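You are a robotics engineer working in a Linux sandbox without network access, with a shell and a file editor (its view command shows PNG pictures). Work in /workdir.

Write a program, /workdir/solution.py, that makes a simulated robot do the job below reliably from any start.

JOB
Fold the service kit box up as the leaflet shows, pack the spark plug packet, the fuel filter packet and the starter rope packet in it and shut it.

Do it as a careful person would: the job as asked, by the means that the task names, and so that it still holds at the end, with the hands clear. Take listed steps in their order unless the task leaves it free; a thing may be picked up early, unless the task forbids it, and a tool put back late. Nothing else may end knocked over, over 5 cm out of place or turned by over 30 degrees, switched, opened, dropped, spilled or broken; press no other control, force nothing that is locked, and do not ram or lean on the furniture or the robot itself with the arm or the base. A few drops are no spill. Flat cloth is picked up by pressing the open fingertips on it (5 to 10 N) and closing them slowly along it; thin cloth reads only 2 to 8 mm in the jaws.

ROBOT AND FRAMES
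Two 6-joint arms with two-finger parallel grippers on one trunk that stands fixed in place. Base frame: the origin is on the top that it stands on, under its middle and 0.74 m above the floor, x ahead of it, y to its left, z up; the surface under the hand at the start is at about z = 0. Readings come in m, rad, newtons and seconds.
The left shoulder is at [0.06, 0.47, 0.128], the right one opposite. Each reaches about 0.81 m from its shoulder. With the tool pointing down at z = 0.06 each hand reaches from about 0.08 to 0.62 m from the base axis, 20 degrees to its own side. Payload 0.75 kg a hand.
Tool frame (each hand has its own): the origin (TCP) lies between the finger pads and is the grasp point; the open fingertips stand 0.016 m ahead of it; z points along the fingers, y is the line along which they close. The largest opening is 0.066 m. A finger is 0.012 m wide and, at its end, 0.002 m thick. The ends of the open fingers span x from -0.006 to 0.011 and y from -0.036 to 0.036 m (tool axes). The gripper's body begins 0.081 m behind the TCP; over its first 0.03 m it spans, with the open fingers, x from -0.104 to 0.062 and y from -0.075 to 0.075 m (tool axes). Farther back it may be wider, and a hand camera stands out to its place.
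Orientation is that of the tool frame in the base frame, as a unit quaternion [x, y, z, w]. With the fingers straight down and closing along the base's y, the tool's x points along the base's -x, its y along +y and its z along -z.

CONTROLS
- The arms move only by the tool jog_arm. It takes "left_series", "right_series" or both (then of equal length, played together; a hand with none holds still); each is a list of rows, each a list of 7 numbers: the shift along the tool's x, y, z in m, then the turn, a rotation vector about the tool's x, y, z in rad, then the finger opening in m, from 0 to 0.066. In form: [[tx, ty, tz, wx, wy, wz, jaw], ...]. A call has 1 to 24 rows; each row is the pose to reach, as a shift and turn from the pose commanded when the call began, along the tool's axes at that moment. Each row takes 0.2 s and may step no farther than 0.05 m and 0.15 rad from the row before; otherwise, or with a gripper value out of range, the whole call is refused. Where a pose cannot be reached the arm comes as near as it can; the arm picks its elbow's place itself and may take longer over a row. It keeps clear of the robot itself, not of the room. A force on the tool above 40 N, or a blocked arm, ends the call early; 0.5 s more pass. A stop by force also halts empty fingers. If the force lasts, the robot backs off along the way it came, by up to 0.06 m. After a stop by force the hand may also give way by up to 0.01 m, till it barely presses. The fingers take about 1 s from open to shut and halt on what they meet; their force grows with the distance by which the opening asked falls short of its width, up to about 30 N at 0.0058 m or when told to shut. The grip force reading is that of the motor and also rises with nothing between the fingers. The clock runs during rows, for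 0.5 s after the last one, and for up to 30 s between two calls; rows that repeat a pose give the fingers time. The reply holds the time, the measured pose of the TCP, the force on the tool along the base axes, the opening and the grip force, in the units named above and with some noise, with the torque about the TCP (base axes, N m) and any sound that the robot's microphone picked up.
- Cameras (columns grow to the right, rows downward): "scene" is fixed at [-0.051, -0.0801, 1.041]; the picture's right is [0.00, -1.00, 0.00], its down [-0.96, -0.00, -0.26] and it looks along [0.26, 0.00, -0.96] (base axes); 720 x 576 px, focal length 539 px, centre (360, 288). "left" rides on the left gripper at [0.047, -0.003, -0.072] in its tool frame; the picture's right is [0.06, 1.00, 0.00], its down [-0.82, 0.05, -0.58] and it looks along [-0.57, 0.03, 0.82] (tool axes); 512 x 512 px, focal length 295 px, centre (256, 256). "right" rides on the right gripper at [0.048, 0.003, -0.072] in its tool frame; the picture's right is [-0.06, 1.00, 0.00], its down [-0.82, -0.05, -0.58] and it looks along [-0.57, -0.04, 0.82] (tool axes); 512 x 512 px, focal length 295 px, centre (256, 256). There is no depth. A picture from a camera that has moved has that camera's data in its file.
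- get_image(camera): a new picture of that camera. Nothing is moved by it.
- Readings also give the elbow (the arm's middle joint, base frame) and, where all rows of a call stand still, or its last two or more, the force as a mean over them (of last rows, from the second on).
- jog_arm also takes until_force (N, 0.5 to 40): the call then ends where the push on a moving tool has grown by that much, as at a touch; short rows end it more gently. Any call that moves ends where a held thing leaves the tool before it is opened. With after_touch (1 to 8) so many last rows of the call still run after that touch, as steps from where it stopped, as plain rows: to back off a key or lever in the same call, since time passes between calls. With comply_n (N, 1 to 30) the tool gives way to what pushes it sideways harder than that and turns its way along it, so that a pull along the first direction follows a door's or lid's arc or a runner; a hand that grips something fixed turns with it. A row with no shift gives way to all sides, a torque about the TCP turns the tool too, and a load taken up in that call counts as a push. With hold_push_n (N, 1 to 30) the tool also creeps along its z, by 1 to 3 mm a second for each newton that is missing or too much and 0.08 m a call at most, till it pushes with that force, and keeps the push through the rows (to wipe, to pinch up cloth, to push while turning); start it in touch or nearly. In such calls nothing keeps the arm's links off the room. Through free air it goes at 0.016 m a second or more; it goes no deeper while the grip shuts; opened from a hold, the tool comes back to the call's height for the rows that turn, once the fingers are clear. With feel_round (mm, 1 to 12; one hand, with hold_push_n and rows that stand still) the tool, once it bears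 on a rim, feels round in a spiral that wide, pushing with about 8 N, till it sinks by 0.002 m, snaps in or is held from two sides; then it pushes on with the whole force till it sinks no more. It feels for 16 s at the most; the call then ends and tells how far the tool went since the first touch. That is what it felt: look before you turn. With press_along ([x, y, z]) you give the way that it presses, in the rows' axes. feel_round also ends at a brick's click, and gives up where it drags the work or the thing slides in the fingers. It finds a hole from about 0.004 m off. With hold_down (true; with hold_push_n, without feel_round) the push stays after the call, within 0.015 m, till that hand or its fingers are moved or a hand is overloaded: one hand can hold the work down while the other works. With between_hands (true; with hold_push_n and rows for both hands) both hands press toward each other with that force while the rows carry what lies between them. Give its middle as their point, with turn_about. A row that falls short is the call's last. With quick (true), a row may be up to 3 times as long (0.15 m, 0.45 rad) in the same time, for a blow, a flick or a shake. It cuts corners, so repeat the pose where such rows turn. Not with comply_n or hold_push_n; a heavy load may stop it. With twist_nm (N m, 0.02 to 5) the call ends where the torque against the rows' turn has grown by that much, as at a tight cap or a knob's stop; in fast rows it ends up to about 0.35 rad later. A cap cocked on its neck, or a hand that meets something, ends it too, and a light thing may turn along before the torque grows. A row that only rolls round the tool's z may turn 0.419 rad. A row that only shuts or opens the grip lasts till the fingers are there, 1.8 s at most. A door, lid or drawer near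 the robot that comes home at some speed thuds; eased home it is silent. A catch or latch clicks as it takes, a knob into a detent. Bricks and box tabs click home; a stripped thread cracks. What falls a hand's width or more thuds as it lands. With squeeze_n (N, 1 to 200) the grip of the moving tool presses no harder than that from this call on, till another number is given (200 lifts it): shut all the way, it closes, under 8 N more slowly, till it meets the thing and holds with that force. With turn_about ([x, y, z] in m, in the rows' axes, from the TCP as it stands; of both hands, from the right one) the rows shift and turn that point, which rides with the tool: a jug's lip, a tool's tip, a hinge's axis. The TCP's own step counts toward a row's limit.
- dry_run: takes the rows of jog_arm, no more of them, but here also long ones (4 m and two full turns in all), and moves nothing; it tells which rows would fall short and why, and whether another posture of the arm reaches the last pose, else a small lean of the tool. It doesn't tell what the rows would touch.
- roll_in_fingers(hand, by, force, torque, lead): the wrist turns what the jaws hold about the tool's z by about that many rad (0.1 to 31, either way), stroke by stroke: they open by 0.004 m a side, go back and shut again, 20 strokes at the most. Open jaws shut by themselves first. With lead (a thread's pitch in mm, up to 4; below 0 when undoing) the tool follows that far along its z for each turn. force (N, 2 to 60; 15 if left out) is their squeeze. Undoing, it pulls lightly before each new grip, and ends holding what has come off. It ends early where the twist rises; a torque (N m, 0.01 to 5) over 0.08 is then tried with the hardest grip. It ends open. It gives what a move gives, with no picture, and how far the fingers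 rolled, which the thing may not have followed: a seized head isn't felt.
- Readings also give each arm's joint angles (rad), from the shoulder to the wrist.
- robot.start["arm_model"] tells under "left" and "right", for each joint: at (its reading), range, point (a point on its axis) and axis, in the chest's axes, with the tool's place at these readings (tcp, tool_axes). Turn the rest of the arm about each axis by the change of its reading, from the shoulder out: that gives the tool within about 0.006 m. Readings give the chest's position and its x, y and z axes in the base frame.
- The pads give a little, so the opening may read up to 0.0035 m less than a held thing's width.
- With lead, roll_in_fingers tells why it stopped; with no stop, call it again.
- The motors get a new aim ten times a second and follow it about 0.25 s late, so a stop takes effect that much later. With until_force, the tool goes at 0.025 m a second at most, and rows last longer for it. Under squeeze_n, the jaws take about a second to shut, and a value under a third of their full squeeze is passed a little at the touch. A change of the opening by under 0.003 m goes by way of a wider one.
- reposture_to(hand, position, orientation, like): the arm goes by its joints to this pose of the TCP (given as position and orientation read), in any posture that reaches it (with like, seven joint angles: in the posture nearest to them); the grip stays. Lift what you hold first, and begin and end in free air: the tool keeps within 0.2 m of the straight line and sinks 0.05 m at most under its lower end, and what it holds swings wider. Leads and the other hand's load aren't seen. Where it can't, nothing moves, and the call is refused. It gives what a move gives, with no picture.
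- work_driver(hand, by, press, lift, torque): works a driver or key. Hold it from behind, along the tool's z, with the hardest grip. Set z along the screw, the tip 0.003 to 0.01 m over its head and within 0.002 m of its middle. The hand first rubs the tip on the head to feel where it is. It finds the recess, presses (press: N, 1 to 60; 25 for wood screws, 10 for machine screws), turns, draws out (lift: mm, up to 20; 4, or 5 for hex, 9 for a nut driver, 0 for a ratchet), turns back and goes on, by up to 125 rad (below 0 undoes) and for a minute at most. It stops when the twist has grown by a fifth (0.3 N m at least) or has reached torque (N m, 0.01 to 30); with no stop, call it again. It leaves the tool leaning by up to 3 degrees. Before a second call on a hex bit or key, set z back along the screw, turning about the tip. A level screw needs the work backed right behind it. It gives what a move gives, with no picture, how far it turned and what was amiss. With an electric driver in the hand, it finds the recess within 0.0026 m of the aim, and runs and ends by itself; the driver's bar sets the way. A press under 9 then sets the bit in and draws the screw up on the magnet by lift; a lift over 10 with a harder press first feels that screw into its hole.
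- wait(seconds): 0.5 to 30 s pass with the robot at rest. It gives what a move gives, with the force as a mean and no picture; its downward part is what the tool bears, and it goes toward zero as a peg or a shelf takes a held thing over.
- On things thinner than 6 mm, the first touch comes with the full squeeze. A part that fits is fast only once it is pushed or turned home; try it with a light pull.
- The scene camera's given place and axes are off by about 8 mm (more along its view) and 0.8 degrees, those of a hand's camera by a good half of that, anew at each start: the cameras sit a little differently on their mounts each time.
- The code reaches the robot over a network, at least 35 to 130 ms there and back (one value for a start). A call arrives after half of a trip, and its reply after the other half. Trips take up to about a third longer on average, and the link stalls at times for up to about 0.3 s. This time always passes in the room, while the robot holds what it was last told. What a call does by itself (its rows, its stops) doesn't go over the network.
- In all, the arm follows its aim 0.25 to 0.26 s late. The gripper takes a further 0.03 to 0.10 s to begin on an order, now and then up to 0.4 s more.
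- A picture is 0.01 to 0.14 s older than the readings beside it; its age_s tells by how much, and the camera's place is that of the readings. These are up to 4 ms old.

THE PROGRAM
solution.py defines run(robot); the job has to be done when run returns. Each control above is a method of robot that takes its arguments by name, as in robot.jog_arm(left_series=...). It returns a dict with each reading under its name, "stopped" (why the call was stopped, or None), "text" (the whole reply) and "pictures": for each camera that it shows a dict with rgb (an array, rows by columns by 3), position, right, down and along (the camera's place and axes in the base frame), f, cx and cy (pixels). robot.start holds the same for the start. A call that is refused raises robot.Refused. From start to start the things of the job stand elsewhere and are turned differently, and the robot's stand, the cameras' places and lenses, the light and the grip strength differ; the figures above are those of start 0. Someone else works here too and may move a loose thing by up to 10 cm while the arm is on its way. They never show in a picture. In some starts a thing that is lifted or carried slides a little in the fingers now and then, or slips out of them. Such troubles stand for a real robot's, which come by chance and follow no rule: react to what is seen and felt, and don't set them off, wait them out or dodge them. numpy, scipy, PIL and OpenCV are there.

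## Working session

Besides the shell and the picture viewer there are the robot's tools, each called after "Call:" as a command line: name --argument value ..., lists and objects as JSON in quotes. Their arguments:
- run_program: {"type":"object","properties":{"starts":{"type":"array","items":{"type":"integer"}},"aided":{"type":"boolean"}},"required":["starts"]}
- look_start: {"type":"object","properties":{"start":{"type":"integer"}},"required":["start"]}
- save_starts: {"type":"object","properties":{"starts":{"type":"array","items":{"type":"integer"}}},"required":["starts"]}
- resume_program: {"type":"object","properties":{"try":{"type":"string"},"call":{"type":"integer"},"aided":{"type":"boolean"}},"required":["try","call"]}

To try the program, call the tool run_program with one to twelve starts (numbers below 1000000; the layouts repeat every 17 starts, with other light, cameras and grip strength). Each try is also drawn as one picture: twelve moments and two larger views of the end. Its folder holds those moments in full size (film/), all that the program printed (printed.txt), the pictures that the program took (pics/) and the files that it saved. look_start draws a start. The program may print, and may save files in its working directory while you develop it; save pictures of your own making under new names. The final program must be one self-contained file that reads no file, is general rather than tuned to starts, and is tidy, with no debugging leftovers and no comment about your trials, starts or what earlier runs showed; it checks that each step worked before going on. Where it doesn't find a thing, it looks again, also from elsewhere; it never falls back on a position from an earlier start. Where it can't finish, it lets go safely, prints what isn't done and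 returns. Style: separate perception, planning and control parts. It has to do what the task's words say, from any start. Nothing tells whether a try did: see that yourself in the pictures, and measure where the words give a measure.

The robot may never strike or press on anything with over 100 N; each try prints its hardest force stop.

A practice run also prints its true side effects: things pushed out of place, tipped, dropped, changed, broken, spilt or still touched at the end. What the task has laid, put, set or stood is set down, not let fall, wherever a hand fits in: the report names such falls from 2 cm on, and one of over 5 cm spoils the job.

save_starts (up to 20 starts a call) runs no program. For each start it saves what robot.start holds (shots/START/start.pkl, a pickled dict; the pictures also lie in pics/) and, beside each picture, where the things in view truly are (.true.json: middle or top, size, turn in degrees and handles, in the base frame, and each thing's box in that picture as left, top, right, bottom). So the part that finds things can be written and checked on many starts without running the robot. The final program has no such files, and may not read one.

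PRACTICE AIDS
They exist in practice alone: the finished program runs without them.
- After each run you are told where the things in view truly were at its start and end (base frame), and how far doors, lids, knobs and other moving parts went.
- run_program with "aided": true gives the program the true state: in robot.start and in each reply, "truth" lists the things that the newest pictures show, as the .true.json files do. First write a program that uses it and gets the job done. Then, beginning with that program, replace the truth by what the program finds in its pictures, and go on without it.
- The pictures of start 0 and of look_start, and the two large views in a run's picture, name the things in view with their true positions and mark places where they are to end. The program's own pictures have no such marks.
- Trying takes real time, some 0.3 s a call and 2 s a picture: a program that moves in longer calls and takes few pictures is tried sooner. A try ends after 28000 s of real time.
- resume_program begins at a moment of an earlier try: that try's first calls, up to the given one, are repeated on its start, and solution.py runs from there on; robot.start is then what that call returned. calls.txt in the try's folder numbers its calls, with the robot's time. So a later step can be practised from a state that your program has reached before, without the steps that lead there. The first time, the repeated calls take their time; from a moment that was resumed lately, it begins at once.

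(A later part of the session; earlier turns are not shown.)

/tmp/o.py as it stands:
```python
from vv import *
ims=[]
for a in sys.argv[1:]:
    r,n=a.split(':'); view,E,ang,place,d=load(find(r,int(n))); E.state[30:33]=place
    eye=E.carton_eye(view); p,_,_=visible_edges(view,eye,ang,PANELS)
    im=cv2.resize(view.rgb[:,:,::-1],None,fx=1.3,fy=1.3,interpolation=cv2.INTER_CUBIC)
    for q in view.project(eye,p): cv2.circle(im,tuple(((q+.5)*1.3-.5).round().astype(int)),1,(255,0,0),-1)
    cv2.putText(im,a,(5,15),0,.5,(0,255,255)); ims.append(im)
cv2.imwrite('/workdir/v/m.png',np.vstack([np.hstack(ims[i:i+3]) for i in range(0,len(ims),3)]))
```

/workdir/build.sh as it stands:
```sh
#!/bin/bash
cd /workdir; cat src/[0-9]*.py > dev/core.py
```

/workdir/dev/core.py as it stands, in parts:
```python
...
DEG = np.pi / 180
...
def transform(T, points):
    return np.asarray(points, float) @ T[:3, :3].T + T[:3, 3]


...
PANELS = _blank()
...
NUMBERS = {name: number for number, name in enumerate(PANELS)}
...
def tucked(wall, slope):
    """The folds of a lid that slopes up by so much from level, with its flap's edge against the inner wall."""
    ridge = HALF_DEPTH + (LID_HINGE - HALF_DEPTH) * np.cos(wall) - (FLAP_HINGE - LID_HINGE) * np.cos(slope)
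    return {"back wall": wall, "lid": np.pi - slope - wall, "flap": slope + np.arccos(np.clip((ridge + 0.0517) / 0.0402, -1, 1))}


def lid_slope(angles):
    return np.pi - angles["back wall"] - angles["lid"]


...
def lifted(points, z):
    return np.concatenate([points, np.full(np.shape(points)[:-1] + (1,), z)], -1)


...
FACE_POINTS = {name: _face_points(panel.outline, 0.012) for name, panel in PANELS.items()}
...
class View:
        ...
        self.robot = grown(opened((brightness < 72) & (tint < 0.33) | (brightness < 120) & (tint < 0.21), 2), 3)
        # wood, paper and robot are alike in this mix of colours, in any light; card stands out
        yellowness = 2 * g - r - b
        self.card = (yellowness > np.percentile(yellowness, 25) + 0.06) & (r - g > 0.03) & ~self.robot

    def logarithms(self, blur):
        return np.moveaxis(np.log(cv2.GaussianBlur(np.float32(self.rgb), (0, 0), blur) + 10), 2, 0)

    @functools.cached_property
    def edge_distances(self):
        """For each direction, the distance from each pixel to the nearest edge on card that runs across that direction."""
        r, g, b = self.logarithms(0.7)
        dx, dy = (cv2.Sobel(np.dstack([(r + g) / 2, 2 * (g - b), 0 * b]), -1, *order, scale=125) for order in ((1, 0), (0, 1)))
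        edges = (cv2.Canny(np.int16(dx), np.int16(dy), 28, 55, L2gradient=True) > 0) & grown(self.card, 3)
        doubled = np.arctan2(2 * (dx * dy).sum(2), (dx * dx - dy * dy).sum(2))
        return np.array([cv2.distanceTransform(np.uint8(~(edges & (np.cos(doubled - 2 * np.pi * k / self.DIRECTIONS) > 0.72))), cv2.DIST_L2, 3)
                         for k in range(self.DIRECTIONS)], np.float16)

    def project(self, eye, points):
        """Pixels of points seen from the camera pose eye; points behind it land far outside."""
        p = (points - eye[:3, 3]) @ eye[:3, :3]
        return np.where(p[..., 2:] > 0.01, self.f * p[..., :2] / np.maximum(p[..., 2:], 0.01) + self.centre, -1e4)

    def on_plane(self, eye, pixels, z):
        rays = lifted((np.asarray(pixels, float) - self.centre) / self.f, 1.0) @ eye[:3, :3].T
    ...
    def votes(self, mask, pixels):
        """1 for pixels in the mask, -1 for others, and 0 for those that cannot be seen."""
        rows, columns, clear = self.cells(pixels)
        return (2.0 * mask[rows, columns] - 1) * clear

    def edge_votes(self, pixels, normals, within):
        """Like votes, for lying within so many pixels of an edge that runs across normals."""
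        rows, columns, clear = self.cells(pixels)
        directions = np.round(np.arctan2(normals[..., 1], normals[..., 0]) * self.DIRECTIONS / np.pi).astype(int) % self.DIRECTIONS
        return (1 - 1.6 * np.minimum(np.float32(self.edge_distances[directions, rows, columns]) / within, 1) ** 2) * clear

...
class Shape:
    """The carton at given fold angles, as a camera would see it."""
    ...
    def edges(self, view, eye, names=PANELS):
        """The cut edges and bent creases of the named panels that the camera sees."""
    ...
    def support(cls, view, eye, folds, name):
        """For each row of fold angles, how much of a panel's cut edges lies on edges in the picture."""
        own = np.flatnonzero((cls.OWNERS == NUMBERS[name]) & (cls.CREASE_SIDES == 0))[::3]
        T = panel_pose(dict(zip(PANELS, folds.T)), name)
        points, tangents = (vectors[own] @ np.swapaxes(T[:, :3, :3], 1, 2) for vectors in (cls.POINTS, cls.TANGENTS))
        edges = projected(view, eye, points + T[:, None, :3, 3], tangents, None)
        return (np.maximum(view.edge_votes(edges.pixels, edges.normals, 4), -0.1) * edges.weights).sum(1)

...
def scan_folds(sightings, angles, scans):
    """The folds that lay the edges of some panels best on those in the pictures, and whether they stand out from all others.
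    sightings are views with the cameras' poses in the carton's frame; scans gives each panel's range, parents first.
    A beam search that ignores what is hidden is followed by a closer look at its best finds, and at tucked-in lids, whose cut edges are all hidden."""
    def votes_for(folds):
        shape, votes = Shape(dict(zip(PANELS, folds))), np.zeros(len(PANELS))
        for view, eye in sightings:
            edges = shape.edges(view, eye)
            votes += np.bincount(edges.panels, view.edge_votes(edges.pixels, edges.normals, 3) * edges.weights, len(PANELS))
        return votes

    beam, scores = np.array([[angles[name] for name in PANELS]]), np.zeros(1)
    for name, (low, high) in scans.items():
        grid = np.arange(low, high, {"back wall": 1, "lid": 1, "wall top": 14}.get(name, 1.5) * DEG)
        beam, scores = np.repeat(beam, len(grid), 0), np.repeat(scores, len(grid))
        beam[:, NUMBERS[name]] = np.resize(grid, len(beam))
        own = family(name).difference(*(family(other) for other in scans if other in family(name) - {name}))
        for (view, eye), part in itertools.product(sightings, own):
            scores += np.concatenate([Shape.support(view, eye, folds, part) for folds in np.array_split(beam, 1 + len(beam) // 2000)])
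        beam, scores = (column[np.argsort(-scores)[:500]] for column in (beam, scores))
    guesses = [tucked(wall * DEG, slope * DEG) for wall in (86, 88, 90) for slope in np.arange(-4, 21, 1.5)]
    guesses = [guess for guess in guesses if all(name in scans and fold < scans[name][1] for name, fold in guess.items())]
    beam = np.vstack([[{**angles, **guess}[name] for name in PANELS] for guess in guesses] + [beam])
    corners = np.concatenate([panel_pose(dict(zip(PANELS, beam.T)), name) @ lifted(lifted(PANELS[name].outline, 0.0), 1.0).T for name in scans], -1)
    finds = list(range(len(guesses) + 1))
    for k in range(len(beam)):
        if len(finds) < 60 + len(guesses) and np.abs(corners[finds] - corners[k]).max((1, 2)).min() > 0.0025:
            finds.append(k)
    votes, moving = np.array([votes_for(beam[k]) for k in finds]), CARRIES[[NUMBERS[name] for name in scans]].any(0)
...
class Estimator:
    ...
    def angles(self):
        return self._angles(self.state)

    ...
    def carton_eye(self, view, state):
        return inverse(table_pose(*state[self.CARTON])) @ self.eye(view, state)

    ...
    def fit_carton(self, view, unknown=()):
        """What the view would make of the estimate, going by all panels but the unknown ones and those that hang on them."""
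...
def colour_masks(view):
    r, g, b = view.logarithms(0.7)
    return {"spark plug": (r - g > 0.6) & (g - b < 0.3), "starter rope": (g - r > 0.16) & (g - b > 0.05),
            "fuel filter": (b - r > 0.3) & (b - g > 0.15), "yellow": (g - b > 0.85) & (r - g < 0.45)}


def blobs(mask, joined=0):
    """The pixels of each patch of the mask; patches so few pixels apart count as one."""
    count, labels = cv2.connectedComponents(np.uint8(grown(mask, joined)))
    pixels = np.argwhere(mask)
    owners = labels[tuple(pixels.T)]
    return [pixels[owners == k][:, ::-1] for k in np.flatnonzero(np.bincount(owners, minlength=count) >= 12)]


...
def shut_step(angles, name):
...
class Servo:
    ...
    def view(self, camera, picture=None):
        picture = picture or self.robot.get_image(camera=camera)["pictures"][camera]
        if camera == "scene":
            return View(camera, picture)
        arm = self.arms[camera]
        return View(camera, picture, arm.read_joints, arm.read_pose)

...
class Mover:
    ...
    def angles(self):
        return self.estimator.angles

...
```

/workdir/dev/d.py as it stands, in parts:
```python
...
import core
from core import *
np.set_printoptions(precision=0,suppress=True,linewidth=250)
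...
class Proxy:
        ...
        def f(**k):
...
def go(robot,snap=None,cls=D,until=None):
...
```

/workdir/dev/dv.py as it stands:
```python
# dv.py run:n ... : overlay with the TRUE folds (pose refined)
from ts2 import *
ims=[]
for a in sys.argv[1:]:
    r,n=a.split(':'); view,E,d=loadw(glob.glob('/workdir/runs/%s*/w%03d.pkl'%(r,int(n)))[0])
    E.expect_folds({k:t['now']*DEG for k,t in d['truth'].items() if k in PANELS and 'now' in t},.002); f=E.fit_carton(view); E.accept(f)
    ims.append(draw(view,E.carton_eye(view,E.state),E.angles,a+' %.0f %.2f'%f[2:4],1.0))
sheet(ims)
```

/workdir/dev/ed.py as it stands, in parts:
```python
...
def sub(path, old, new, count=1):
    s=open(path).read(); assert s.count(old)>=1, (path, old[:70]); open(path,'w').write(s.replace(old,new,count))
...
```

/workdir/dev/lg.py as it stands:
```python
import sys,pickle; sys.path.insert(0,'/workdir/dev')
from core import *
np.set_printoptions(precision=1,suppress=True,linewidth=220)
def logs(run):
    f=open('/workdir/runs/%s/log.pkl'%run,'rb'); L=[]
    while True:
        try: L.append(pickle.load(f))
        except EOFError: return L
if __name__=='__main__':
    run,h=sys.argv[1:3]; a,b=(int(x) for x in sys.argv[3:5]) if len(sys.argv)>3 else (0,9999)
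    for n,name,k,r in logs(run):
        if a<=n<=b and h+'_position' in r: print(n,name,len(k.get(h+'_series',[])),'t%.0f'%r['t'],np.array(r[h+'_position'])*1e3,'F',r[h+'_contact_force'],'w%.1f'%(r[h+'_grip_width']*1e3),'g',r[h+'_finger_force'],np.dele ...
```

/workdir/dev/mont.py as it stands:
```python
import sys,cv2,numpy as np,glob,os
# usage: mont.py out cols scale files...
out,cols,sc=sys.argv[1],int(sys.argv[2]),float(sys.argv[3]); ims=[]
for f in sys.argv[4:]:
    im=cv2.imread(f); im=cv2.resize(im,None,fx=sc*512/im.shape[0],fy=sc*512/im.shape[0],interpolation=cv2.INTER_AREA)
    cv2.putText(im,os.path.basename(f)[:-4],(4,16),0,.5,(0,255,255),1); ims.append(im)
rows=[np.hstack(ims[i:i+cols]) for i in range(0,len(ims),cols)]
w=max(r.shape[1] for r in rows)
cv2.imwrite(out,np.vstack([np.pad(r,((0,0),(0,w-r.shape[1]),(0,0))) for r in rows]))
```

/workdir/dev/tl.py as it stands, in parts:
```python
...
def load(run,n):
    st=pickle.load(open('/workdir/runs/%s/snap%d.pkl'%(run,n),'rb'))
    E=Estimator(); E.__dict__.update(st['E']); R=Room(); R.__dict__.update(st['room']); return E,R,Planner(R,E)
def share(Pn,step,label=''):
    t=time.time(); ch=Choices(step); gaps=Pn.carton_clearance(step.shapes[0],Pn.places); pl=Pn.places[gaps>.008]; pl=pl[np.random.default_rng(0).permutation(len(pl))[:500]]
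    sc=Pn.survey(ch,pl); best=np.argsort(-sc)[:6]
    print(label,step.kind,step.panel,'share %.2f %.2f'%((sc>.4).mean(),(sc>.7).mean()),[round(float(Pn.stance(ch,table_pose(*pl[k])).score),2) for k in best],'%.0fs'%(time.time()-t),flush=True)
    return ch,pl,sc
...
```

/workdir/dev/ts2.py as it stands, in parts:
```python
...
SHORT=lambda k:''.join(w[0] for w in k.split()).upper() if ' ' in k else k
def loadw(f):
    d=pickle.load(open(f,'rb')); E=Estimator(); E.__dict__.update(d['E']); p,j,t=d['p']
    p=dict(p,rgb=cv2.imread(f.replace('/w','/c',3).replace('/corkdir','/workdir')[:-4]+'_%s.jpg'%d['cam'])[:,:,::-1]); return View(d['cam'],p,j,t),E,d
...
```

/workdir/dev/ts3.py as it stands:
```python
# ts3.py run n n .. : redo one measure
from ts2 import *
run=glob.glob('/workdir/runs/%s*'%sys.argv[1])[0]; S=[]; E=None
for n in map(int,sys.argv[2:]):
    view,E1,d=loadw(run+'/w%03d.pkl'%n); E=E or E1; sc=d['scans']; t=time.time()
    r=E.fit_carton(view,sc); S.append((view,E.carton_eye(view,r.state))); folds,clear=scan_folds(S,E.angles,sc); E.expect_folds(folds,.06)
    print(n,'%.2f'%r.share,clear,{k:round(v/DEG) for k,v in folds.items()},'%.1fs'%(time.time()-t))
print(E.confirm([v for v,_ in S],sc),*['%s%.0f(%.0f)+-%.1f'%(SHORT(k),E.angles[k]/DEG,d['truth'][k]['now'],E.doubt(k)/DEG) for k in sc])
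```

View /workdir/v/m.png

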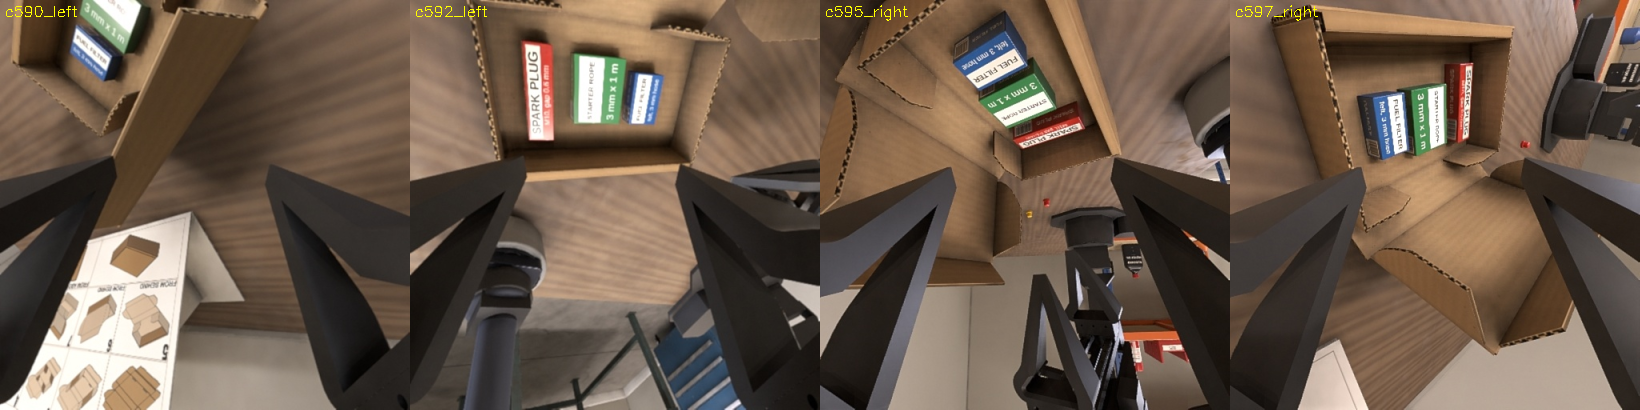

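```bash
cd /workdir/dev; cat ../src/25_things.py; python3 mont.py /workdir/v/m.png 4 0.7 ../runs/079_start10*/c576* ../runs/079_start10*/c579* ../runs/079_start2*/c563* ../runs/079_start2*/c566*
```

```text
# ======================================================================================
# Perception: where things are on the table
# ======================================================================================

ROUGH = 0.04      # the doubt about the place of a thing that was only glimpsed


def place_scores(places, view, eye, mask, probes, signs):
    """For each place (x, y, yaw) of a thing, how well the mask holds its probes of sign 1 and shuns those of sign -1."""
    parts = np.array_split(table_pose(*places.T), 1 + len(places) * len(probes) // 200000)
    return np.concatenate([view.votes(mask, view.project(eye, probes @ np.swapaxes(T[:, :3, :3], 1, 2) + T[:, None, :3, 3])) @ signs
                           for T in parts])


def likely_places(score, low, high, count):
    """The few best places between low and high that differ clearly, each found on a grid and then narrowed down."""
    spacing, draw, found = np.array([0.02, 0.02, 9 * DEG]), np.random.default_rng(0), []
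    grid = np.stack(np.meshgrid(*map(np.arange, low, high, spacing)), -1).reshape(-1, 3)
    scores = score(grid)
    for _ in range(count):
        best = grid[scores.argmax()]
        scores[(np.hypot(*(grid - best)[:, :2].T) < 0.05) & (np.abs(wrap(grid[:, 2] - best[2])) < 25 * DEG)] = -np.inf
        for spread in (0.7, 0.4, 0.2):
            tries = best + spread * spacing * draw.standard_normal((200, 3))
            best = tries[np.argsort(-score(tries))[:8]].mean(0)
        found.append(best)
    return found


def seek_carton(estimator, view, low, high):
    """The best fit of the carton, folded as believed, anywhere between the places low and high."""
    eye, fits = estimator.eye(view), []
    probes, signs = (column[::3] for column in Shape(estimator.angles).probes(inverse(estimator.carton) @ eye))
    for place in likely_places(lambda places: place_scores(places, view, eye, view.card, probes, signs), low, high, 4):
        trial = copy.deepcopy(estimator)
        trial.place_carton(place, 0.012, 4 * DEG)
        fits.append(trial.fit_carton(view))
    return max(fits, key=lambda fit: fit.matched * fit.share)


def find_leaflet(estimator, views):
    """The leaflet's place, or None: a bright board that leans away from the robot."""
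    width, depth, height = LEAFLET
    slope, probes, signs = np.hypot(LEAFLET_LEAN, height), [], []
    for beyond in (-0.04, -0.015, -0.005, 0.005, 0.015, 0.04):
        corners = np.array([(-1, -1), (1, -1), (1, 1), (-1, 1)]) * (np.array([width, slope]) / 2 + beyond)
        u, v = along_segments(zip(corners, np.roll(corners, -1, 0)), 0.03)[0].T
        probes.append(np.column_stack([u, LEAFLET_LEAN * (v / slope + 0.5) - depth / 2, np.maximum(height * (v / slope + 0.5), 0)]))
        signs.append(np.full(len(u), -np.sign(beyond)))
    probes, signs, masks = np.vstack(probes), np.concatenate(signs), []
    for view in views:
        light = view.rgb.min(2)
        masks.append(~opened(light < max(0.7 * np.percentile(light, 99), 125), 3))

    def score(places):
        return sum(place_scores(places, view, estimator.eye(view), mask, probes, signs) for view, mask in zip(views, masks))

    place = max(likely_places(score, (0.3, -0.6, -126 * DEG), (0.7, 0.4, -50 * DEG), 2), key=lambda place: score(place[None]))
    return place if score(place[None])[0] > 40 else None


def colour_masks(view):
    r, g, b = view.logarithms(0.7)
    return {"spark plug": (r - g > 0.6) & (g - b < 0.3), "starter rope": (g - r > 0.16) & (g - b > 0.05),
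            "fuel filter": (b - r > 0.3) & (b - g > 0.15), "yellow": (g - b > 0.85) & (r - g < 0.45)}


def blobs(mask, joined=0):
    """The pixels of each patch of the mask; patches so few pixels apart count as one."""
    count, labels = cv2.connectedComponents(np.uint8(grown(mask, joined)))
    pixels = np.argwhere(mask)
    owners = labels[tuple(pixels.T)]
    return [pixels[owners == k][:, ::-1] for k in np.flatnonzero(np.bincount(owners, minlength=count) >= 12)]


def on_table(point):
    return -0.07 < point[0] < 0.8 and -0.58 < point[1] < 0.8


def fit_cuboid(view, eye, pixels, size):
    """The place at which a cuboid on the table has the outline of these pixels, and by how much (m) that misses."""
    bearings = np.arange(16) * np.pi / 8
    directions = np.array([np.cos(bearings), np.sin(bearings)])
    outline, middle = (pixels @ directions).max(0) + 0.5, view.on_plane(eye, pixels.mean(0), size[2] / 2)
    corners, scale = cuboid_corners(size), np.linalg.norm(middle - eye[:3, 3]) / view.f

    def misses(place):
        return ((view.project(eye, transform(table_pose(*place), corners)) @ directions).max(0) - outline) * scale

    fit = min((least_squares(misses, [*middle[:2], yaw], x_scale=[0.01, 0.01, 0.3], max_nfev=15) for yaw in np.arange(4) * np.pi / 4),
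              key=lambda fit: fit.cost)
    return fit.x, np.sqrt(np.mean(fit.fun ** 2)) - 0.6 * scale


def with_white_band(view, colour, seed, reach):
    """The pixels of the patch of this colour, and of white, that hangs together with the seed pixels."""
    low = np.maximum(seed.min(0) - reach, 0)
    window = tuple(slice(a, b + reach + 1) for a, b in zip(low[::-1], seed.max(0)[::-1]))
    r, _, b = view.logarithms(0.7)[(slice(None), *window)]
    ground = ~colour[window] & ~view.robot[window]
    white = ground.any() and (r - b < np.percentile((r - b)[ground], 70) - 0.15) & (b > np.percentile(b[ground], 30) + 0.2)
    mask = colour[window] | white
    labels = cv2.connectedComponents(np.uint8(grown(mask, 1)))[1]
    return np.argwhere(mask & (labels == labels[tuple((seed[0] - low)[::-1])]))[:, ::-1] + low


def find_packets(view, eye):
    """The packets in the picture; one that does not show its whole outline gets only a rough place."""
    found, masks = {}, colour_masks(view)
    for name, (length, width, height) in PACKETS.items():
        patches = [(pixels, view.on_plane(eye, pixels, height)) for pixels in blobs(masks[name])]
        patches = [(pixels, points.mean(0)) for pixels, points in patches if on_table(points.mean(0))]
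        for seed, middle in sorted(patches, key=lambda patch: len(patch[0]))[-3:]:
            distance = np.linalg.norm(middle - eye[:3, 3])
            coloured = np.vstack([pixels for pixels, point in patches if np.linalg.norm(point - middle) < 0.042])
            if not 0.03 < max(cv2.minAreaRect(np.float32(coloured))[1]) * distance / view.f < 0.13:
                continue
            guesses = [Packet(np.r_[middle[:2], 0], PACKETS[name], ROUGH)]
            for pixels in (coloured, with_white_band(view, masks[name], seed, int(0.035 * view.f / distance))):
                for size, odd in (((length, width, height), 0), ((length, height, width), 0.001)):
                    place, miss = fit_cuboid(view, eye, pixels, size)
                    if miss + odd < 0.002 and view.shows(pixels, 1).all():
                        guesses.append(Packet(place, size, max(miss, 0) + odd + 0.012 * distance ** 2 / (eye[2, 3] + 0.02)))
            found[name] = min(guesses + [found.get(name, guesses[0])], key=lambda packet: packet.doubt)
    return found


def find_trinkets(view, eye):
    """Where small bright things stand on the table."""
    masks, places = colour_masks(view), []
    for pixels in blobs(masks["spark plug"] | masks["yellow"], 2):
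        points = view.on_plane(eye, pixels, 0.008)
        if on_table(points.mean(0)) and 0.002 < np.linalg.norm(points.std(0)) < 0.012 and view.shows(pixels, 1).all():
            places.append(points.mean(0)[:2])
    return places
```

View /workdir/v/m.png

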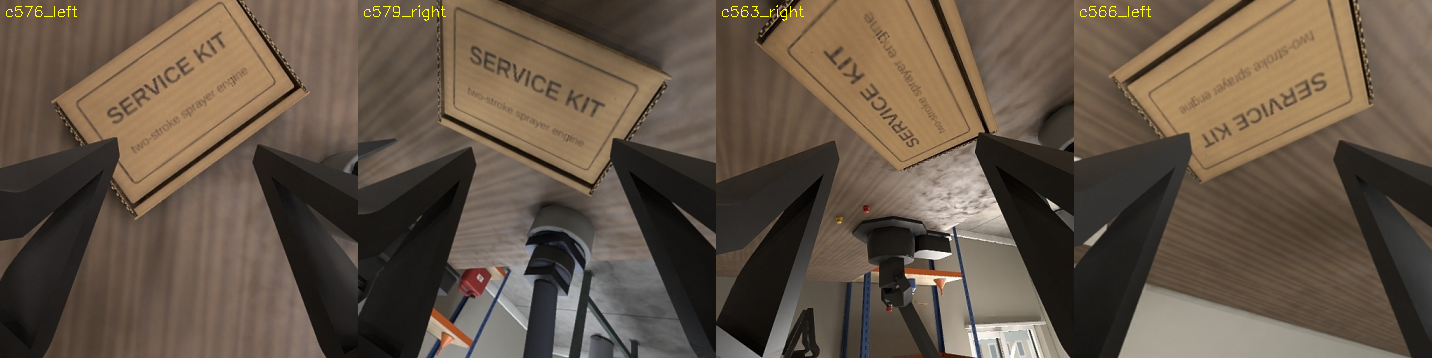

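```bash
cd /workdir; cat dev/ed.py; python3 - <<'EOF'
import sys; sys.path.insert(0,'dev')
from ed import *
sub(T,'''def colour_masks(view):
    r, g, b = view.logarithms(0.7)
    return {"spark plug": (r - g > 0.6) & (g - b < 0.3), "starter rope": (g - r > 0.16) & (g - b > 0.05),
            "fuel filter": (b - r > 0.3) & (b - g > 0.15), "yellow": (g - b > 0.85) & (r - g < 0.45)}


''','')
sub(T,'found, masks = {}, colour_masks(view)','found, masks = {}, view.colours')
sub(T,'''    masks, places = colour_masks(view), []
    for pixels in blobs(masks["spark plug"] | masks["yellow"], 2):''','''    places = []
    for pixels in blobs(view.colours["spark plug"] | view.colours["yellow"], 2):''')
sub(P,'''    @functools.cached_property
    def edge_distances(self):''','''    @functools.cached_property
    def colours(self):
        """Masks of each packet's colour, and of yellow."""
        r, g, b = self.logarithms(0.7)
        return {"spark plug": (r - g > 0.6) & (g - b < 0.3), "starter rope": (g - r > 0.16) & (g - b > 0.05),
                "fuel filter": (b - r > 0.3) & (b - g > 0.15), "yellow": (g - b > 0.85) & (r - g < 0.45)}

    @functools.cached_property
    def edge_distances(self):''')
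sub(P,'''            votes += np.bincount(edges.panels, view.edge_votes(edges.pixels, edges.normals, 3) * edges.weights, len(PANELS))
''','''            votes += np.bincount(edges.panels, view.edge_votes(edges.pixels, edges.normals, 3) * edges.weights, len(PANELS))
            if "lid" in scans:      # it cannot be where the packets show
                face = view.project(eye, transform(shape.poses[NUMBERS["lid"]], lifted(FACE_POINTS["lid"], 0.0)))
                votes[NUMBERS["lid"]] -= 15 * (view.votes(view.colours["starter rope"] | view.colours["fuel filter"], face) > 0).sum()
''')
EOF
./build.sh; cd dev; python3 ts3.py 079_start14 590 592 595 597;  python3 ts3.py 079_start10 576 579; python3 ts3.py 079_start2 563 566; grep -n "SHUT\|PRESS_H" ../runs/07[5-9]*/say.txt | cut -c1-200
```

```text
G,P,T,S,L,V,J=('/workdir/src/%s.py'%n for n in ('10_geometry','20_perception','25_things','30_strokes','40_planner','50_servo','60_job'))
def sub(path, old, new, count=1):
    s=open(path).read(); assert s.count(old)>=1, (path, old[:70]); open(path,'w').write(s.replace(old,new,count))
def between(path, a, b, new):
    s=open(path).read(); i=s.index(a); j=s.index(b,i+1); open(path,'w').write(s[:i]+new+s[j:])
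590 0.68 False {'back wall': 92, 'lid': 90, 'flap': 104} 0.6s
592 0.86 False {'back wall': 95, 'lid': 86, 'flap': 95} 1.0s
595 0.81 False {'back wall': 90, 'lid': 92, 'flap': 87} 1.8s
597 0.85 False {'back wall': 95, 'lid': 86, 'flap': 108} 2.0s
False BW95(36)+-3.4 lid86(39)+-3.4 flap108(54)+-3.4
576 0.94 False {'back wall': 86, 'lid': 96, 'flap': 82} 0.8s
579 0.87 True {'back wall': 86, 'lid': 95, 'flap': 84} 1.1s
True BW85(87)+-0.3 lid97(95)+-0.3 flap83(85)+-0.5
563 0.94 True {'back wall': 86, 'lid': 95, 'flap': 84} 0.9s
566 0.90 True {'back wall': 86, 'lid': 95, 'flap': 84} 1.5s
True BW86(87)+-0.4 lid95(94)+-0.5 flap83(86)+-0.5
../runs/077_start0/say.txt:47:555 t1303 c106 SHUT lid @544 r 0.55/0.03 (2) -> BW87 lid93 flap87 LFE84(90) e[ 3. -1.  0.]
../runs/077_start4/say.txt:58:676 t1570 c136 SHUT lid @664 l 0.57/0.03 (2) -> BW87 lid91(96) flap90(84) e[ 2. -3. -0.]
../runs/079_start10/say.txt:47:579 t1401 c152 SHUT lid @564 r 0.56/0.03 (4) -> IW88 BW89 lid93 flap87 e[ 8. -5. -1.]
../runs/079_start14/say.txt:49:597 t1447 c151 SHUT lid @578 l 0.55/0.03 (5) -> WT91 BW93(~36) lid87(39) flap88(54) RFE82(90) e[-2.  3.  0.]
../runs/079_start2/say.txt:51:566 t1311 c151 SHUT lid @550 l 0.58/0.03 (4) -> BW86 lid95 flap83(86) e[ 2. -2. -0.]
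```

```bash
cd /workdir/dev; cat > t5.py <<'EOF'
from ts2 import *
run=glob.glob('/workdir/runs/%s*'%sys.argv[1])[0]; S=[]; E=None
for n in map(int,sys.argv[2:]):
    view,E1,d=loadw(run+'/w%03d.pkl'%n); E=E or E1; sc=d['scans']
    r=E.fit_carton(view,sc); eye=E.carton_eye(view,r.state)
    for name,a in (('true',{**E.angles,'back wall':36*DEG,'lid':39*DEG,'flap':54*DEG}),('tuck',{**E.angles,**tucked(88*DEG,0)})):
        sh=Shape(a); e=sh.edges(view,eye); v=np.bincount(e.panels, view.edge_votes(e.pixels, e.normals, 3) * e.weights, len(PANELS))
        face = view.project(eye, transform(sh.poses[NUMBERS["lid"]], lifted(FACE_POINTS["lid"], 0.0)))
        print(n,name,v,v.sum().round(),(view.votes(view.colours["starter rope"] | view.colours["fuel filter"], face) > 0).sum())
print(list(map(SHORT,PANELS)),{SHORT(k):(round(v/DEG),round(d['truth'].get(k,{}).get('now',0))) for k,v in E.angles.items()})
EOF
python3 t5.py 079_start14 590 592 595 597; python3 dv.py 079_start14:595 079_start14:597
```

```text
590 true [  5.8   0.8  10.6  20.7   0.  -23.1 -40.3   0.    0.    0.    0.    9.3  10.5   0.    1.4] -4.0 0
590 tuck [ 0.   0.8 10.6  9.6 10.6  0.4  0.7  0.   0.   3.9  0.  17.9  3.5  1.7 -0.1] 60.0 4
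592 true [ 14.3   0.   37.4  62.4 -10.3   0.    0.   43.4   0.5  16.6   0.   47.1   8.4  44.1 -10.2] 254.0 0
592 tuck [  0.    0.   37.4  37.   -1.1 -12.7  10.   20.9   0.    0.6  11.7  26.5   6.4   0.8  -6.5] 131.0 7
595 true [  0.   31.6  29.5  34.9  18.   31.2  -6.8  38.6  16.   44.2 -38.2  29.2  -9.6  37.6 -20.1] 236.0 0
595 tuck [  0.   31.6  29.5  34.9  13.4 -25.   19.7  39.1  16.    0.   21.6  29.2  -9.6   9.2 -10.4] 199.0 17
597 true [ 13.8  17.1  35.9  57.   -7.2  32.8 -45.2  24.9   4.2  38.5 -26.7  51.1   6.3  25.7 -48.6] 180.0 0
597 tuck [ 13.8  17.1  35.9  57.    0.7 -23.9  76.6  25.9   4.2   0.   14.9  51.1   6.3   2.4 -10.3] 272.0 12
['floor', 'FW', 'WT', 'IW', 'BW', 'lid', 'flap', 'LS', 'LFE', 'LBE', 'LW', 'RS', 'RFE', 'RBE', 'RW'] {'floor': (0, 0), 'FW': (89, 89), 'WT': (92, 92), 'IW': (90, 87), 'BW': (33, 36), 'lid': (-1, 39), 'flap': (49, 54), 'LS': (89, 89), 'LFE': (86, 90), 'LBE': (87, 86), 'LW': (90, 89), 'RS': (88, 89), 'RFE': (83, 90), 'RBE': (88, 88), 'RW': (91, 90)}
```

View /workdir/v/m.png

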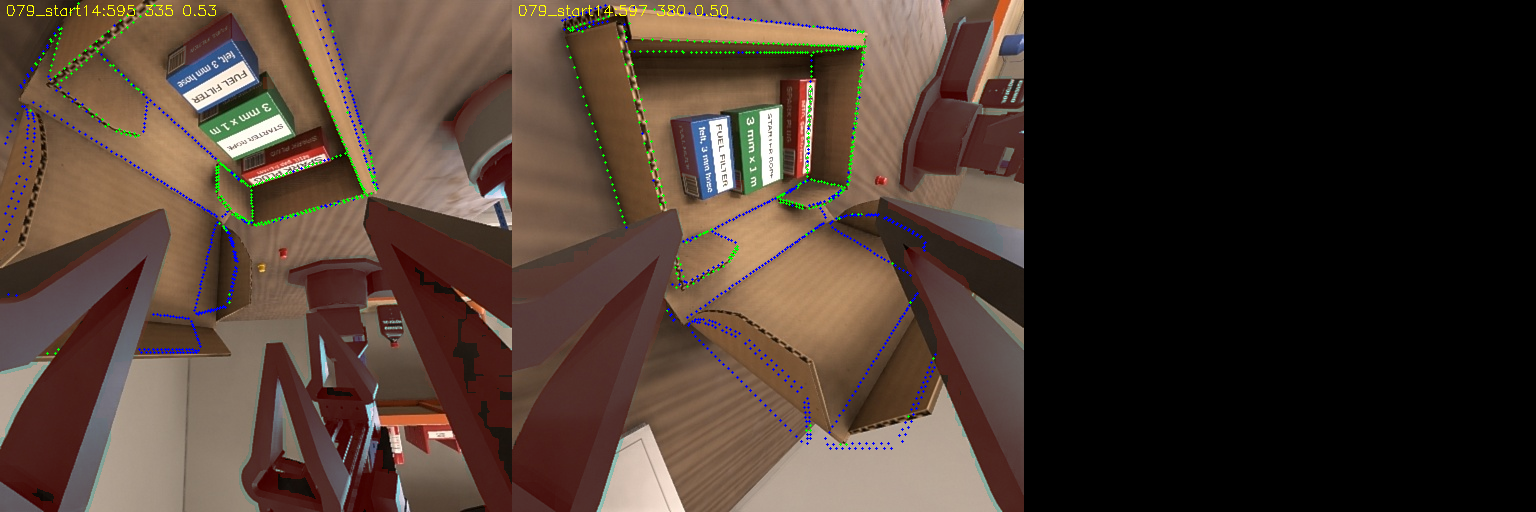

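```bash
cd /workdir/dev; cat > t6.py <<'EOF'
from ts2 import *
run=glob.glob('/workdir/runs/%s*'%sys.argv[1])[0]; S=[]; E=None
for n in map(int,sys.argv[2:]):
    view,E1,d=loadw(run+'/w%03d.pkl'%n); E=E or E1; sc=d['scans']
    r=E.fit_carton(view,sc); S.append((view,E.carton_eye(view,r.state)))
G=np.array([[{**E.angles,'back wall':b*DEG,'lid':l*DEG,'flap':54*DEG}[k] for k in PANELS] for b in range(20,96) for l in range(0,100)])
for parts in (['back wall'],['left wing','right wing','lid'],['flap']):
  for (v,e),n in zip(S,sys.argv[2:]):
    s=sum(Shape.support(v,e,G,p) for p in parts); k=s.argmax(); t=(45-20)*100+39
    print(parts,n,G[k,[4,5]]/DEG,s[k].round(),'at 45/39',s[t].round(), s.reshape(76,100)[20:32,35:44].max().round())
EOF
python3 t6.py 079_start14 590 592 595 597; python3 an.py 079_start14 586 598 | cut -c1-200
```

```text
['back wall'] 590 [64.  0.] 4.0 at 45/39 -0.0 1.0
['back wall'] 592 [92.  0.] 5.0 at 45/39 2.0 3.0
['back wall'] 595 [94.  0.] 10.0 at 45/39 7.0 8.0
['back wall'] 597 [92.  0.] 7.0 at 45/39 4.0 6.0
['left wing', 'right wing', 'lid'] 590 [95. 84.] 11.0 at 45/39 -2.0 -1.0
['left wing', 'right wing', 'lid'] 592 [87. 94.] 22.0 at 45/39 -1.0 6.0
['left wing', 'right wing', 'lid'] 595 [43. 43.] 31.0 at 45/39 24.0 31.0
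['left wing', 'right wing', 'lid'] 597 [44. 42.] 26.0 at 45/39 21.0 26.0
['flap'] 590 [41. 20.] 20.0 at 45/39 1.0 3.0
['flap'] 592 [94. 99.] 25.0 at 45/39 0.0 3.0
['flap'] 595 [61. 99.] 19.0 at 45/39 14.0 18.0
['flap'] 597 [88. 98.] 21.0 at 45/39 5.0 10.0
586 l5 [-19.  -6. 169.][-18. -61. 149.] F[ 20. -10.   8.] box[ 6.  6. -3.]  RBE88 lid38  
587 r6 [116. -58.  86.] F[ 1.  1. 10.] box[ 6.  6. -3.]    
588  box[ 6.  6. -3.]    
589 l11 [-39. 205. 164.][ -8. 151. 186.] F[-18.  -5.  -4.] box[ 6.  8. -3.]  flap50 lid29 BW36  
591 l24 [-12.   9. 168.][-74.   9. 146.] F[-15.   4.  -2.] box[ 6.  8. -3.]  flap54 lid39  
593  box[ 6.  8. -3.]    
594 r12 [ 50. -63. 132.][ 83.  -5. 132.] F[-1. -1.  8.] box[ 6.  8. -3.]    
596 r12 [ 75.   1. 139.][117.   1.  89.] F[-1. 13.  1.] box[ 6.  8. -3.]    
598 l20 [-431.  302.  192.][-374.  269.  192.] F[-5. -7. -3.] box[ 6.  8. -3.]  BW48  
```

```bash
cd /workdir; python3 - <<'EOF'
import sys; sys.path.insert(0,'dev')
from ed import *
sub(P,'''        beam, scores = (column[np.argsort(-scores)[:500]] for column in (beam, scores))
''','''        if name == "lid":
            scores[lid_slope(dict(zip(PANELS, beam.T))) < 20 * DEG] = -np.inf
        beam, scores = (column[np.argsort(-scores)[:500]] for column in (beam, scores))
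''')
sub(P,'''    A beam search that ignores what is hidden is followed by a closer look at its best finds, and at tucked-in lids, whose cut edges are all hidden."""''',
'''    A beam search that ignores what is hidden is followed by a closer look at its best finds. Tucked-in lids, whose cut edges
    are all hidden, only take part in that."""''')
EOF
./build.sh; cd dev; python3 ts3.py 079_start14 590 592 595 597;  python3 ts3.py 079_start10 576 579; python3 ts3.py 079_start2 563 566; cat tl.py
```

```text
590 0.68 False {'back wall': 69, 'lid': 40, 'flap': 20} 0.9s
592 0.15 False {'back wall': 86, 'lid': 87, 'flap': 91} 1.3s
595 0.84 False {'back wall': 70, 'lid': 89, 'flap': 78} 2.1s
597 0.84 True {'back wall': 50, 'lid': 34, 'flap': 60} 2.2s
True BW59(36)+-0.9 lid24(39)+-1.1 flap59(54)+-1.1
576 0.94 False {'back wall': 86, 'lid': 96, 'flap': 82} 0.8s
579 0.87 True {'back wall': 86, 'lid': 95, 'flap': 84} 1.2s
True BW85(87)+-0.3 lid97(95)+-0.3 flap83(85)+-0.5
563 0.94 True {'back wall': 86, 'lid': 95, 'flap': 84} 0.9s
566 0.90 True {'back wall': 86, 'lid': 95, 'flap': 84} 1.6s
True BW86(87)+-0.4 lid95(94)+-0.5 flap83(86)+-0.5
from d import *
import time
np.set_printoptions(precision=2)
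def load(run,n):
    st=pickle.load(open('/workdir/runs/%s/snap%d.pkl'%(run,n),'rb'))
    E=Estimator(); E.__dict__.update(st['E']); R=Room(); R.__dict__.update(st['room']); return E,R,Planner(R,E)
def share(Pn,step,label=''):
    t=time.time(); ch=Choices(step); gaps=Pn.carton_clearance(step.shapes[0],Pn.places); pl=Pn.places[gaps>.008]; pl=pl[np.random.default_rng(0).permutation(len(pl))[:500]]
    sc=Pn.survey(ch,pl); best=np.argsort(-sc)[:6]
    print(label,step.kind,step.panel,'share %.2f %.2f'%((sc>.4).mean(),(sc>.7).mean()),[round(float(Pn.stance(ch,table_pose(*pl[k])).score),2) for k in best],'%.0fs'%(time.time()-t),flush=True)
    return ch,pl,sc
if __name__=='__main__':
    E,R,Pn=load('065_start6',415); A=E.angles
    for name,ang in (('left wing',{**A,'left wing':0}),('left side',FLAT),('inner wall',{**A,'front wall':0,'wall top':0,'inner wall':0,'left wing':0,'right wing':0})):
        share(Pn,lift_step(ang,name))
    share(Pn,raise_step(A,'back wall'))
    B={**A,'back wall':36*DEG}; st=flap_step(B,'flap'); ch=share(Pn,st)[0]; print(ch.stroke_ratings[:30])
    for k in range(3): share(Pn,st._replace(strokes=st.strokes[10*k:10*k+10]),'lead%d'%k)
    share(Pn,shut_step({**B,'flap':50*DEG},'lid'))
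```

```bash
cd /workdir; cat > solution.py <<'EOF'
import sys; sys.path.insert(0,'/workdir/dev')
from d import *
def run(robot): go(robot)
EOF
cd dev; python3 - <<'EOF'
from tl import *
E,R,Pn=load('079_start10',max(int(f.split('snap')[1][:-4]) for f in glob.glob('/workdir/runs/079_start10/snap5[0-6]*.pkl'))); print({k:round(v/DEG) for k,v in E.angles.items()})
share(Pn,shut_step(E.angles,'lid'))
EOF
```

```text
Traceback (most recent call last):
  File "<stdin>", line 2, in <module>
  File "/workdir/dev/tl.py", line 5, in load
    st=pickle.load(open('/workdir/runs/%s/snap%d.pkl'%(run,n),'rb'))
AttributeError: Can't get attribute 'flap_step' on <module 'core' from '/workdir/dev/core.py'>
```

```bash
cd /workdir/dev; sed -i 's/^from core import \*$/from core import *\ncore.flap_step=core.bend_step/' d.py; python3 - <<'EOF'
from tl import *
E,R,Pn=load('079_start10',max(int(f.split('snap')[1][:-4]) for f in glob.glob('/workdir/runs/079_start10/snap5[0-6]*.pkl'))); print({k:round(v/DEG) for k,v in E.angles.items()})
share(Pn,shut_step(E.angles,'lid'))
EOF
```

```text
{'floor': 0, 'front wall': 89, 'wall top': 91, 'inner wall': 89, 'back wall': 34, 'lid': -1, 'flap': 51, 'left side': 89, 'left front ear': 85, 'left back ear': 88, 'left wing': 92, 'right side': 91, 'right front ear': 86, 'right back ear': 86, 'right wing': 90}
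 shut lid share 0.05 0.00 [0.61, 0.59, 0.57, 0.56, 0.52, 0.5] 1s
```

Call:
run_program --starts '[15,16,0,4,6,1,3,7,13,14,5,9]' --aided true

```text
start 15: the program ran to its end; ended at 2012 s after 830 calls; force stops 5, the hardest at 40 N; side effects: none; picture: runs/081_start15/film.png
truly, at the start (base frame, m): service kit box middle [0.11, -0.27, 0.002], turned -146.0 degrees; spark plug packet middle [0.03, 0.151, 0.01], turned 41.0 degrees; service kit box inside top [0.111, -0.271, 0.003], turned -146.0 degrees; fuel filter packet middle [0.29, 0.065, 0.01], turned 151.0 degrees; starter rope packet middle [0.602, 0.148, 0.009], turned 170.0 degrees; service kit box left back ear middle [0.257, -0.274, 0.002], turned to 0.0 degrees (shut 90.0, open 0.0); service kit box left lid wing middle [0.294, -0.349, 0.002], turned to 0.0 degrees (shut 90.0, open 0.0); service kit box left front ear middle [0.161, -0.131, 0.002], turned to -0.0 degrees (shut 90.0, open 0.0); box leaflet middle [0.543, -0.232, 0.133], turned -75.0 degrees; service kit box left side middle [0.21, -0.203, 0.002], turned to 0.0 degrees (shut 90.0, open 0.0); service kit box back wall middle [0.157, -0.341, 0.002], turned to -0.0 degrees (shut 90.0, open 0.0); service kit box lid middle [0.202, -0.407, 0.002], turned to -0.0 degrees (shut 90.0, open 0.0); service kit box lid flap middle [0.244, -0.47, 0.002], turned to 0.0 degrees (shut 90.0, open 0.0); service kit box inner wall middle [0.033, -0.155, 0.002], turned to -0.0 degrees (shut 90.0, open 0.0); service kit box wall top middle [0.048, -0.177, 0.002], turned to -0.0 degrees (shut 90.0, open 0.0); service kit box front wall middle [0.063, -0.199, 0.002], turned to -0.0 degrees (shut 90.0, open 0.0)
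truly, at the end (base frame, m): service kit box middle [0.294, -0.208, 0.002], turned 144.0 degrees; spark plug packet middle [0.351, -0.241, 0.013], turned -126.0 degrees; service kit box inside top [0.293, -0.209, 0.003], turned 144.0 degrees; fuel filter packet middle [0.255, -0.189, 0.013], turned -127.0 degrees; starter rope packet middle [0.3, -0.217, 0.012], turned 57.0 degrees; yellow spray tip middle [0.22, 0.43, 0.008], turned -95.0 degrees; service kit box left lid wing middle [0.335, -0.313, 0.092], turned to 82.5 degrees (shut 90.0, open 0.0); service kit box lid flap middle [0.265, -0.248, 0.158], turned to 44.7 degrees (shut 90.0, open 0.0); service kit box lid middle [0.248, -0.272, 0.093], turned to 52.4 degrees (shut 90.0, open 0.0); red spray tip middle [0.18, 0.35, 0.008], turned -83.0 degrees; service kit box left back ear middle [0.317, -0.296, 0.025], turned to 90.5 degrees (shut 90.0, open 0.0); service kit box back wall middle [0.249, -0.27, 0.02], turned to 50.8 degrees (shut 90.0, open 0.0); service kit box right lid wing middle [0.183, -0.203, 0.092], turned to 86.3 degrees (shut 90.0, open 0.0); service kit box left side middle [0.373, -0.265, 0.025], turned to 89.6 degrees (shut 90.0, open 0.0); service kit box right back ear middle [0.203, -0.215, 0.025], turned to 87.2 degrees (shut 90.0, open 0.0); service kit box wall top middle [0.328, -0.16, 0.048], turned to 93.3 degrees (shut 90.0, open 0.0)
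truly, parts that move: service kit box left back ear turns from 90 (shut) to 0 (open) degrees: 0 at the start, -40.8 to 160.8 on the way, 90.5 at the end; service kit box left lid wing turns from 90 (shut) to 0 (open) degrees: 0 at the start, 0 to 172 on the way, 82.5 at the end; service kit box left front ear turns from 90 (shut) to 0 (open) degrees: -0 at the start, -40.9 to 155.4 on the way, 89.6 at the end; service kit box left side turns from 90 (shut) to 0 (open) degrees: 0 at the start, 0 to 150.9 on the way, 89.6 at the end; service kit box back wall turns from 90 (shut) to 0 (open) degrees: -0 at the start, -3.3 to 91.4 on the way, 50.8 at the end; service kit box lid turns from 90 (shut) to 0 (open) degrees: -0 at the start, -0.2 to 89.9 on the way, 52.4 at the end; service kit box lid flap turns from 90 (shut) to 0 (open) degrees: 0 at the start, 0 to 99.7 on the way, 44.7 at the end; service kit box inner wall turns from 90 (shut) to 0 (open) degrees: -0 at the start, -1.5 to 109.4 on the way, 85.9 at the end
Not done: shutting the box.

start 16: the program ran to its end; ended at 1898 s after 810 calls; force stops 7, the hardest at 40 N; side effects: none; picture: runs/081_start16/film.png
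truly, at the start (base frame, m): service kit box middle [0.144, -0.277, 0.002], turned -168.0 degrees; spark plug packet middle [0.164, 0.001, 0.01], turned 78.0 degrees; service kit box inside top [0.144, -0.279, 0.003], turned -168.0 degrees; fuel filter packet middle [0.292, 0.038, 0.01], turned -39.0 degrees; starter rope packet middle [0.642, 0.127, 0.009], turned 154.0 degrees; service kit box left lid wing middle [0.286, -0.418, 0.002], turned to 0.0 degrees (shut 90.0, open 0.0); service kit box left front ear middle [0.243, -0.166, 0.002], turned to -0.0 degrees (shut 90.0, open 0.0); service kit box left back ear middle [0.279, -0.334, 0.002], turned to 0.0 degrees (shut 90.0, open 0.0); service kit box lid flap middle [0.195, -0.512, 0.002], turned to 0.0 degrees (shut 90.0, open 0.0); service kit box inner wall middle [0.114, -0.142, 0.002], turned to -0.0 degrees (shut 90.0, open 0.0); service kit box lid middle [0.179, -0.439, 0.002], turned to -0.0 degrees (shut 90.0, open 0.0); service kit box wall top middle [0.12, -0.168, 0.002], turned to -0.0 degrees (shut 90.0, open 0.0); service kit box left side middle [0.261, -0.252, 0.002], turned to 0.0 degrees (shut 90.0, open 0.0); service kit box front wall middle [0.126, -0.194, 0.002], turned to -0.0 degrees (shut 90.0, open 0.0); box leaflet middle [0.532, -0.196, 0.133], turned -77.0 degrees; service kit box back wall middle [0.162, -0.36, 0.002], turned to -0.0 degrees (shut 90.0, open 0.0)
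truly, at the end (base frame, m): service kit box middle [0.261, -0.045, 0.002], turned 80.0 degrees; spark plug packet middle [0.252, -0.102, 0.013], turned -10.0 degrees; service kit box inside top [0.259, -0.045, 0.003], turned 80.0 degrees; fuel filter packet middle [0.261, 0.004, 0.013], turned -9.0 degrees; starter rope packet middle [0.255, -0.05, 0.012], turned -11.0 degrees; service kit box left side middle [0.245, -0.14, 0.025], turned to 89.7 degrees (shut 90.0, open 0.0); box leaflet middle [0.532, -0.196, 0.133], turned -77.0 degrees
truly, parts that move: service kit box left lid wing turns from 90 (shut) to 0 (open) degrees: 0 at the start, 0 to 172 on the way, 88.6 at the end; service kit box left front ear turns from 90 (shut) to 0 (open) degrees: -0 at the start, -73.5 to 158.5 on the way, 89.6 at the end; service kit box left back ear turns from 90 (shut) to 0 (open) degrees: 0 at the start, -73.5 to 161.4 on the way, 89.4 at the end; service kit box lid flap turns from 90 (shut) to 0 (open) degrees: 0 at the start, 0 to 97.6 on the way, 84.1 at the end; service kit box inner wall turns from 90 (shut) to 0 (open) degrees: -0 at the start, -0 to 110.3 on the way, 86.9 at the end; service kit box lid turns from 90 (shut) to 0 (open) degrees: -0 at the start, -0.6 to 95.4 on the way, 95.4 at the end; service kit box wall top turns from 90 (shut) to 0 (open) degrees: -0 at the start, -0.5 to 112.7 on the way, 92.3 at the end; service kit box left side turns from 90 (shut) to 0 (open) degrees: 0 at the start, 0 to 160.2 on the way, 89.7 at the end
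The box is folded, packed and shut.

start 0: the program ran to its end; ended at 1939 s after 851 calls; force stops 6, the hardest at 46 N; side effects: none; picture: runs/081_start0/film.png
truly, at the start (base frame, m): service kit box middle [0.088, -0.216, 0.002], turned -149.0 degrees; spark plug packet middle [0.183, 0.001, 0.01], turned -55.0 degrees; service kit box inside top [0.089, -0.217, 0.003], turned -149.0 degrees; fuel filter packet middle [0.273, -0.101, 0.01], turned 14.0 degrees; starter rope packet middle [0.484, 0.134, 0.009], turned -99.0 degrees; service kit box left front ear middle [0.145, -0.078, 0.002], turned to -0.0 degrees (shut 90.0, open 0.0); service kit box left side middle [0.191, -0.153, 0.002], turned to 0.0 degrees (shut 90.0, open 0.0); service kit box lid flap middle [0.214, -0.421, 0.002], turned to 0.0 degrees (shut 90.0, open 0.0); service kit box left lid wing middle [0.269, -0.302, 0.002], turned to 0.0 degrees (shut 90.0, open 0.0); service kit box lid middle [0.174, -0.357, 0.002], turned to -0.0 degrees (shut 90.0, open 0.0); service kit box left back ear middle [0.235, -0.225, 0.002], turned to 0.0 degrees (shut 90.0, open 0.0); box leaflet middle [0.521, -0.185, 0.133], turned -80.0 degrees; service kit box back wall middle [0.133, -0.288, 0.002], turned to -0.0 degrees (shut 90.0, open 0.0); service kit box front wall middle [0.044, -0.143, 0.002], turned to -0.0 degrees (shut 90.0, open 0.0); service kit box wall top middle [0.03, -0.12, 0.002], turned to -0.0 degrees (shut 90.0, open 0.0); service kit box inner wall middle [0.016, -0.097, 0.002], turned to -0.0 degrees (shut 90.0, open 0.0)
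truly, at the end (base frame, m): service kit box middle [0.287, -0.207, 0.002], turned 155.0 degrees; spark plug packet middle [0.339, -0.228, 0.013], turned 67.0 degrees; service kit box inside top [0.286, -0.209, 0.003], turned 155.0 degrees; fuel filter packet middle [0.243, -0.19, 0.013], turned -115.0 degrees; starter rope packet middle [0.287, -0.212, 0.012], turned 64.0 degrees; service kit box lid flap middle [0.266, -0.251, 0.162], turned to 24.9 degrees (shut 90.0, open 0.0); service kit box lid middle [0.255, -0.276, 0.093], turned to 53.6 degrees (shut 90.0, open 0.0); service kit box left lid wing middle [0.347, -0.3, 0.091], turned to 83.9 degrees (shut 90.0, open 0.0); yellow spray tip middle [0.17, 0.38, 0.008], turned -95.0 degrees; service kit box left back ear middle [0.325, -0.29, 0.025], turned to 89.0 degrees (shut 90.0, open 0.0); service kit box back wall middle [0.255, -0.276, 0.02], turned to 51.9 degrees (shut 90.0, open 0.0); service kit box right lid wing middle [0.177, -0.22, 0.091], turned to 83.4 degrees (shut 90.0, open 0.0); red spray tip middle [0.13, 0.3, 0.008], turned -83.0 degrees; service kit box right back ear middle [0.198, -0.231, 0.025], turned to 88.5 degrees (shut 90.0, open 0.0); service kit box left side middle [0.374, -0.248, 0.025], turned to 89.6 degrees (shut 90.0, open 0.0); service kit box right side middle [0.199, -0.166, 0.025], turned to 89.6 degrees (shut 90.0, open 0.0)
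truly, parts that move: service kit box left front ear turns from 90 (shut) to 0 (open) degrees: -0 at the start, -55.4 to 159.7 on the way, 89.6 at the end; service kit box left side turns from 90 (shut) to 0 (open) degrees: 0 at the start, 0 to 154.9 on the way, 89.6 at the end; service kit box lid flap turns from 90 (shut) to 0 (open) degrees: 0 at the start, -2.8 to 99.8 on the way, 24.9 at the end; service kit box left lid wing turns from 90 (shut) to 0 (open) degrees: 0 at the start, 0 to 172 on the way, 83.9 at the end; service kit box lid turns from 90 (shut) to 0 (open) degrees: -0 at the start, -0.8 to 90.8 on the way, 53.6 at the end; service kit box left back ear turns from 90 (shut) to 0 (open) degrees: 0 at the start, -55.3 to 160.5 on the way, 89 at the end; service kit box back wall turns from 90 (shut) to 0 (open) degrees: -0 at the start, -4.1 to 91.4 on the way, 51.9 at the end; service kit box front wall turns from 90 (shut) to 0 (open) degrees: -0 at the start, -0.9 to 90.5 on the way, 89.4 at the end
Not done: shutting the box.

start 4: the program ran to its end; ended at 1510 s after 651 calls; force stops 4, the hardest at 43 N; side effects: none; picture: runs/081_start4/film.png
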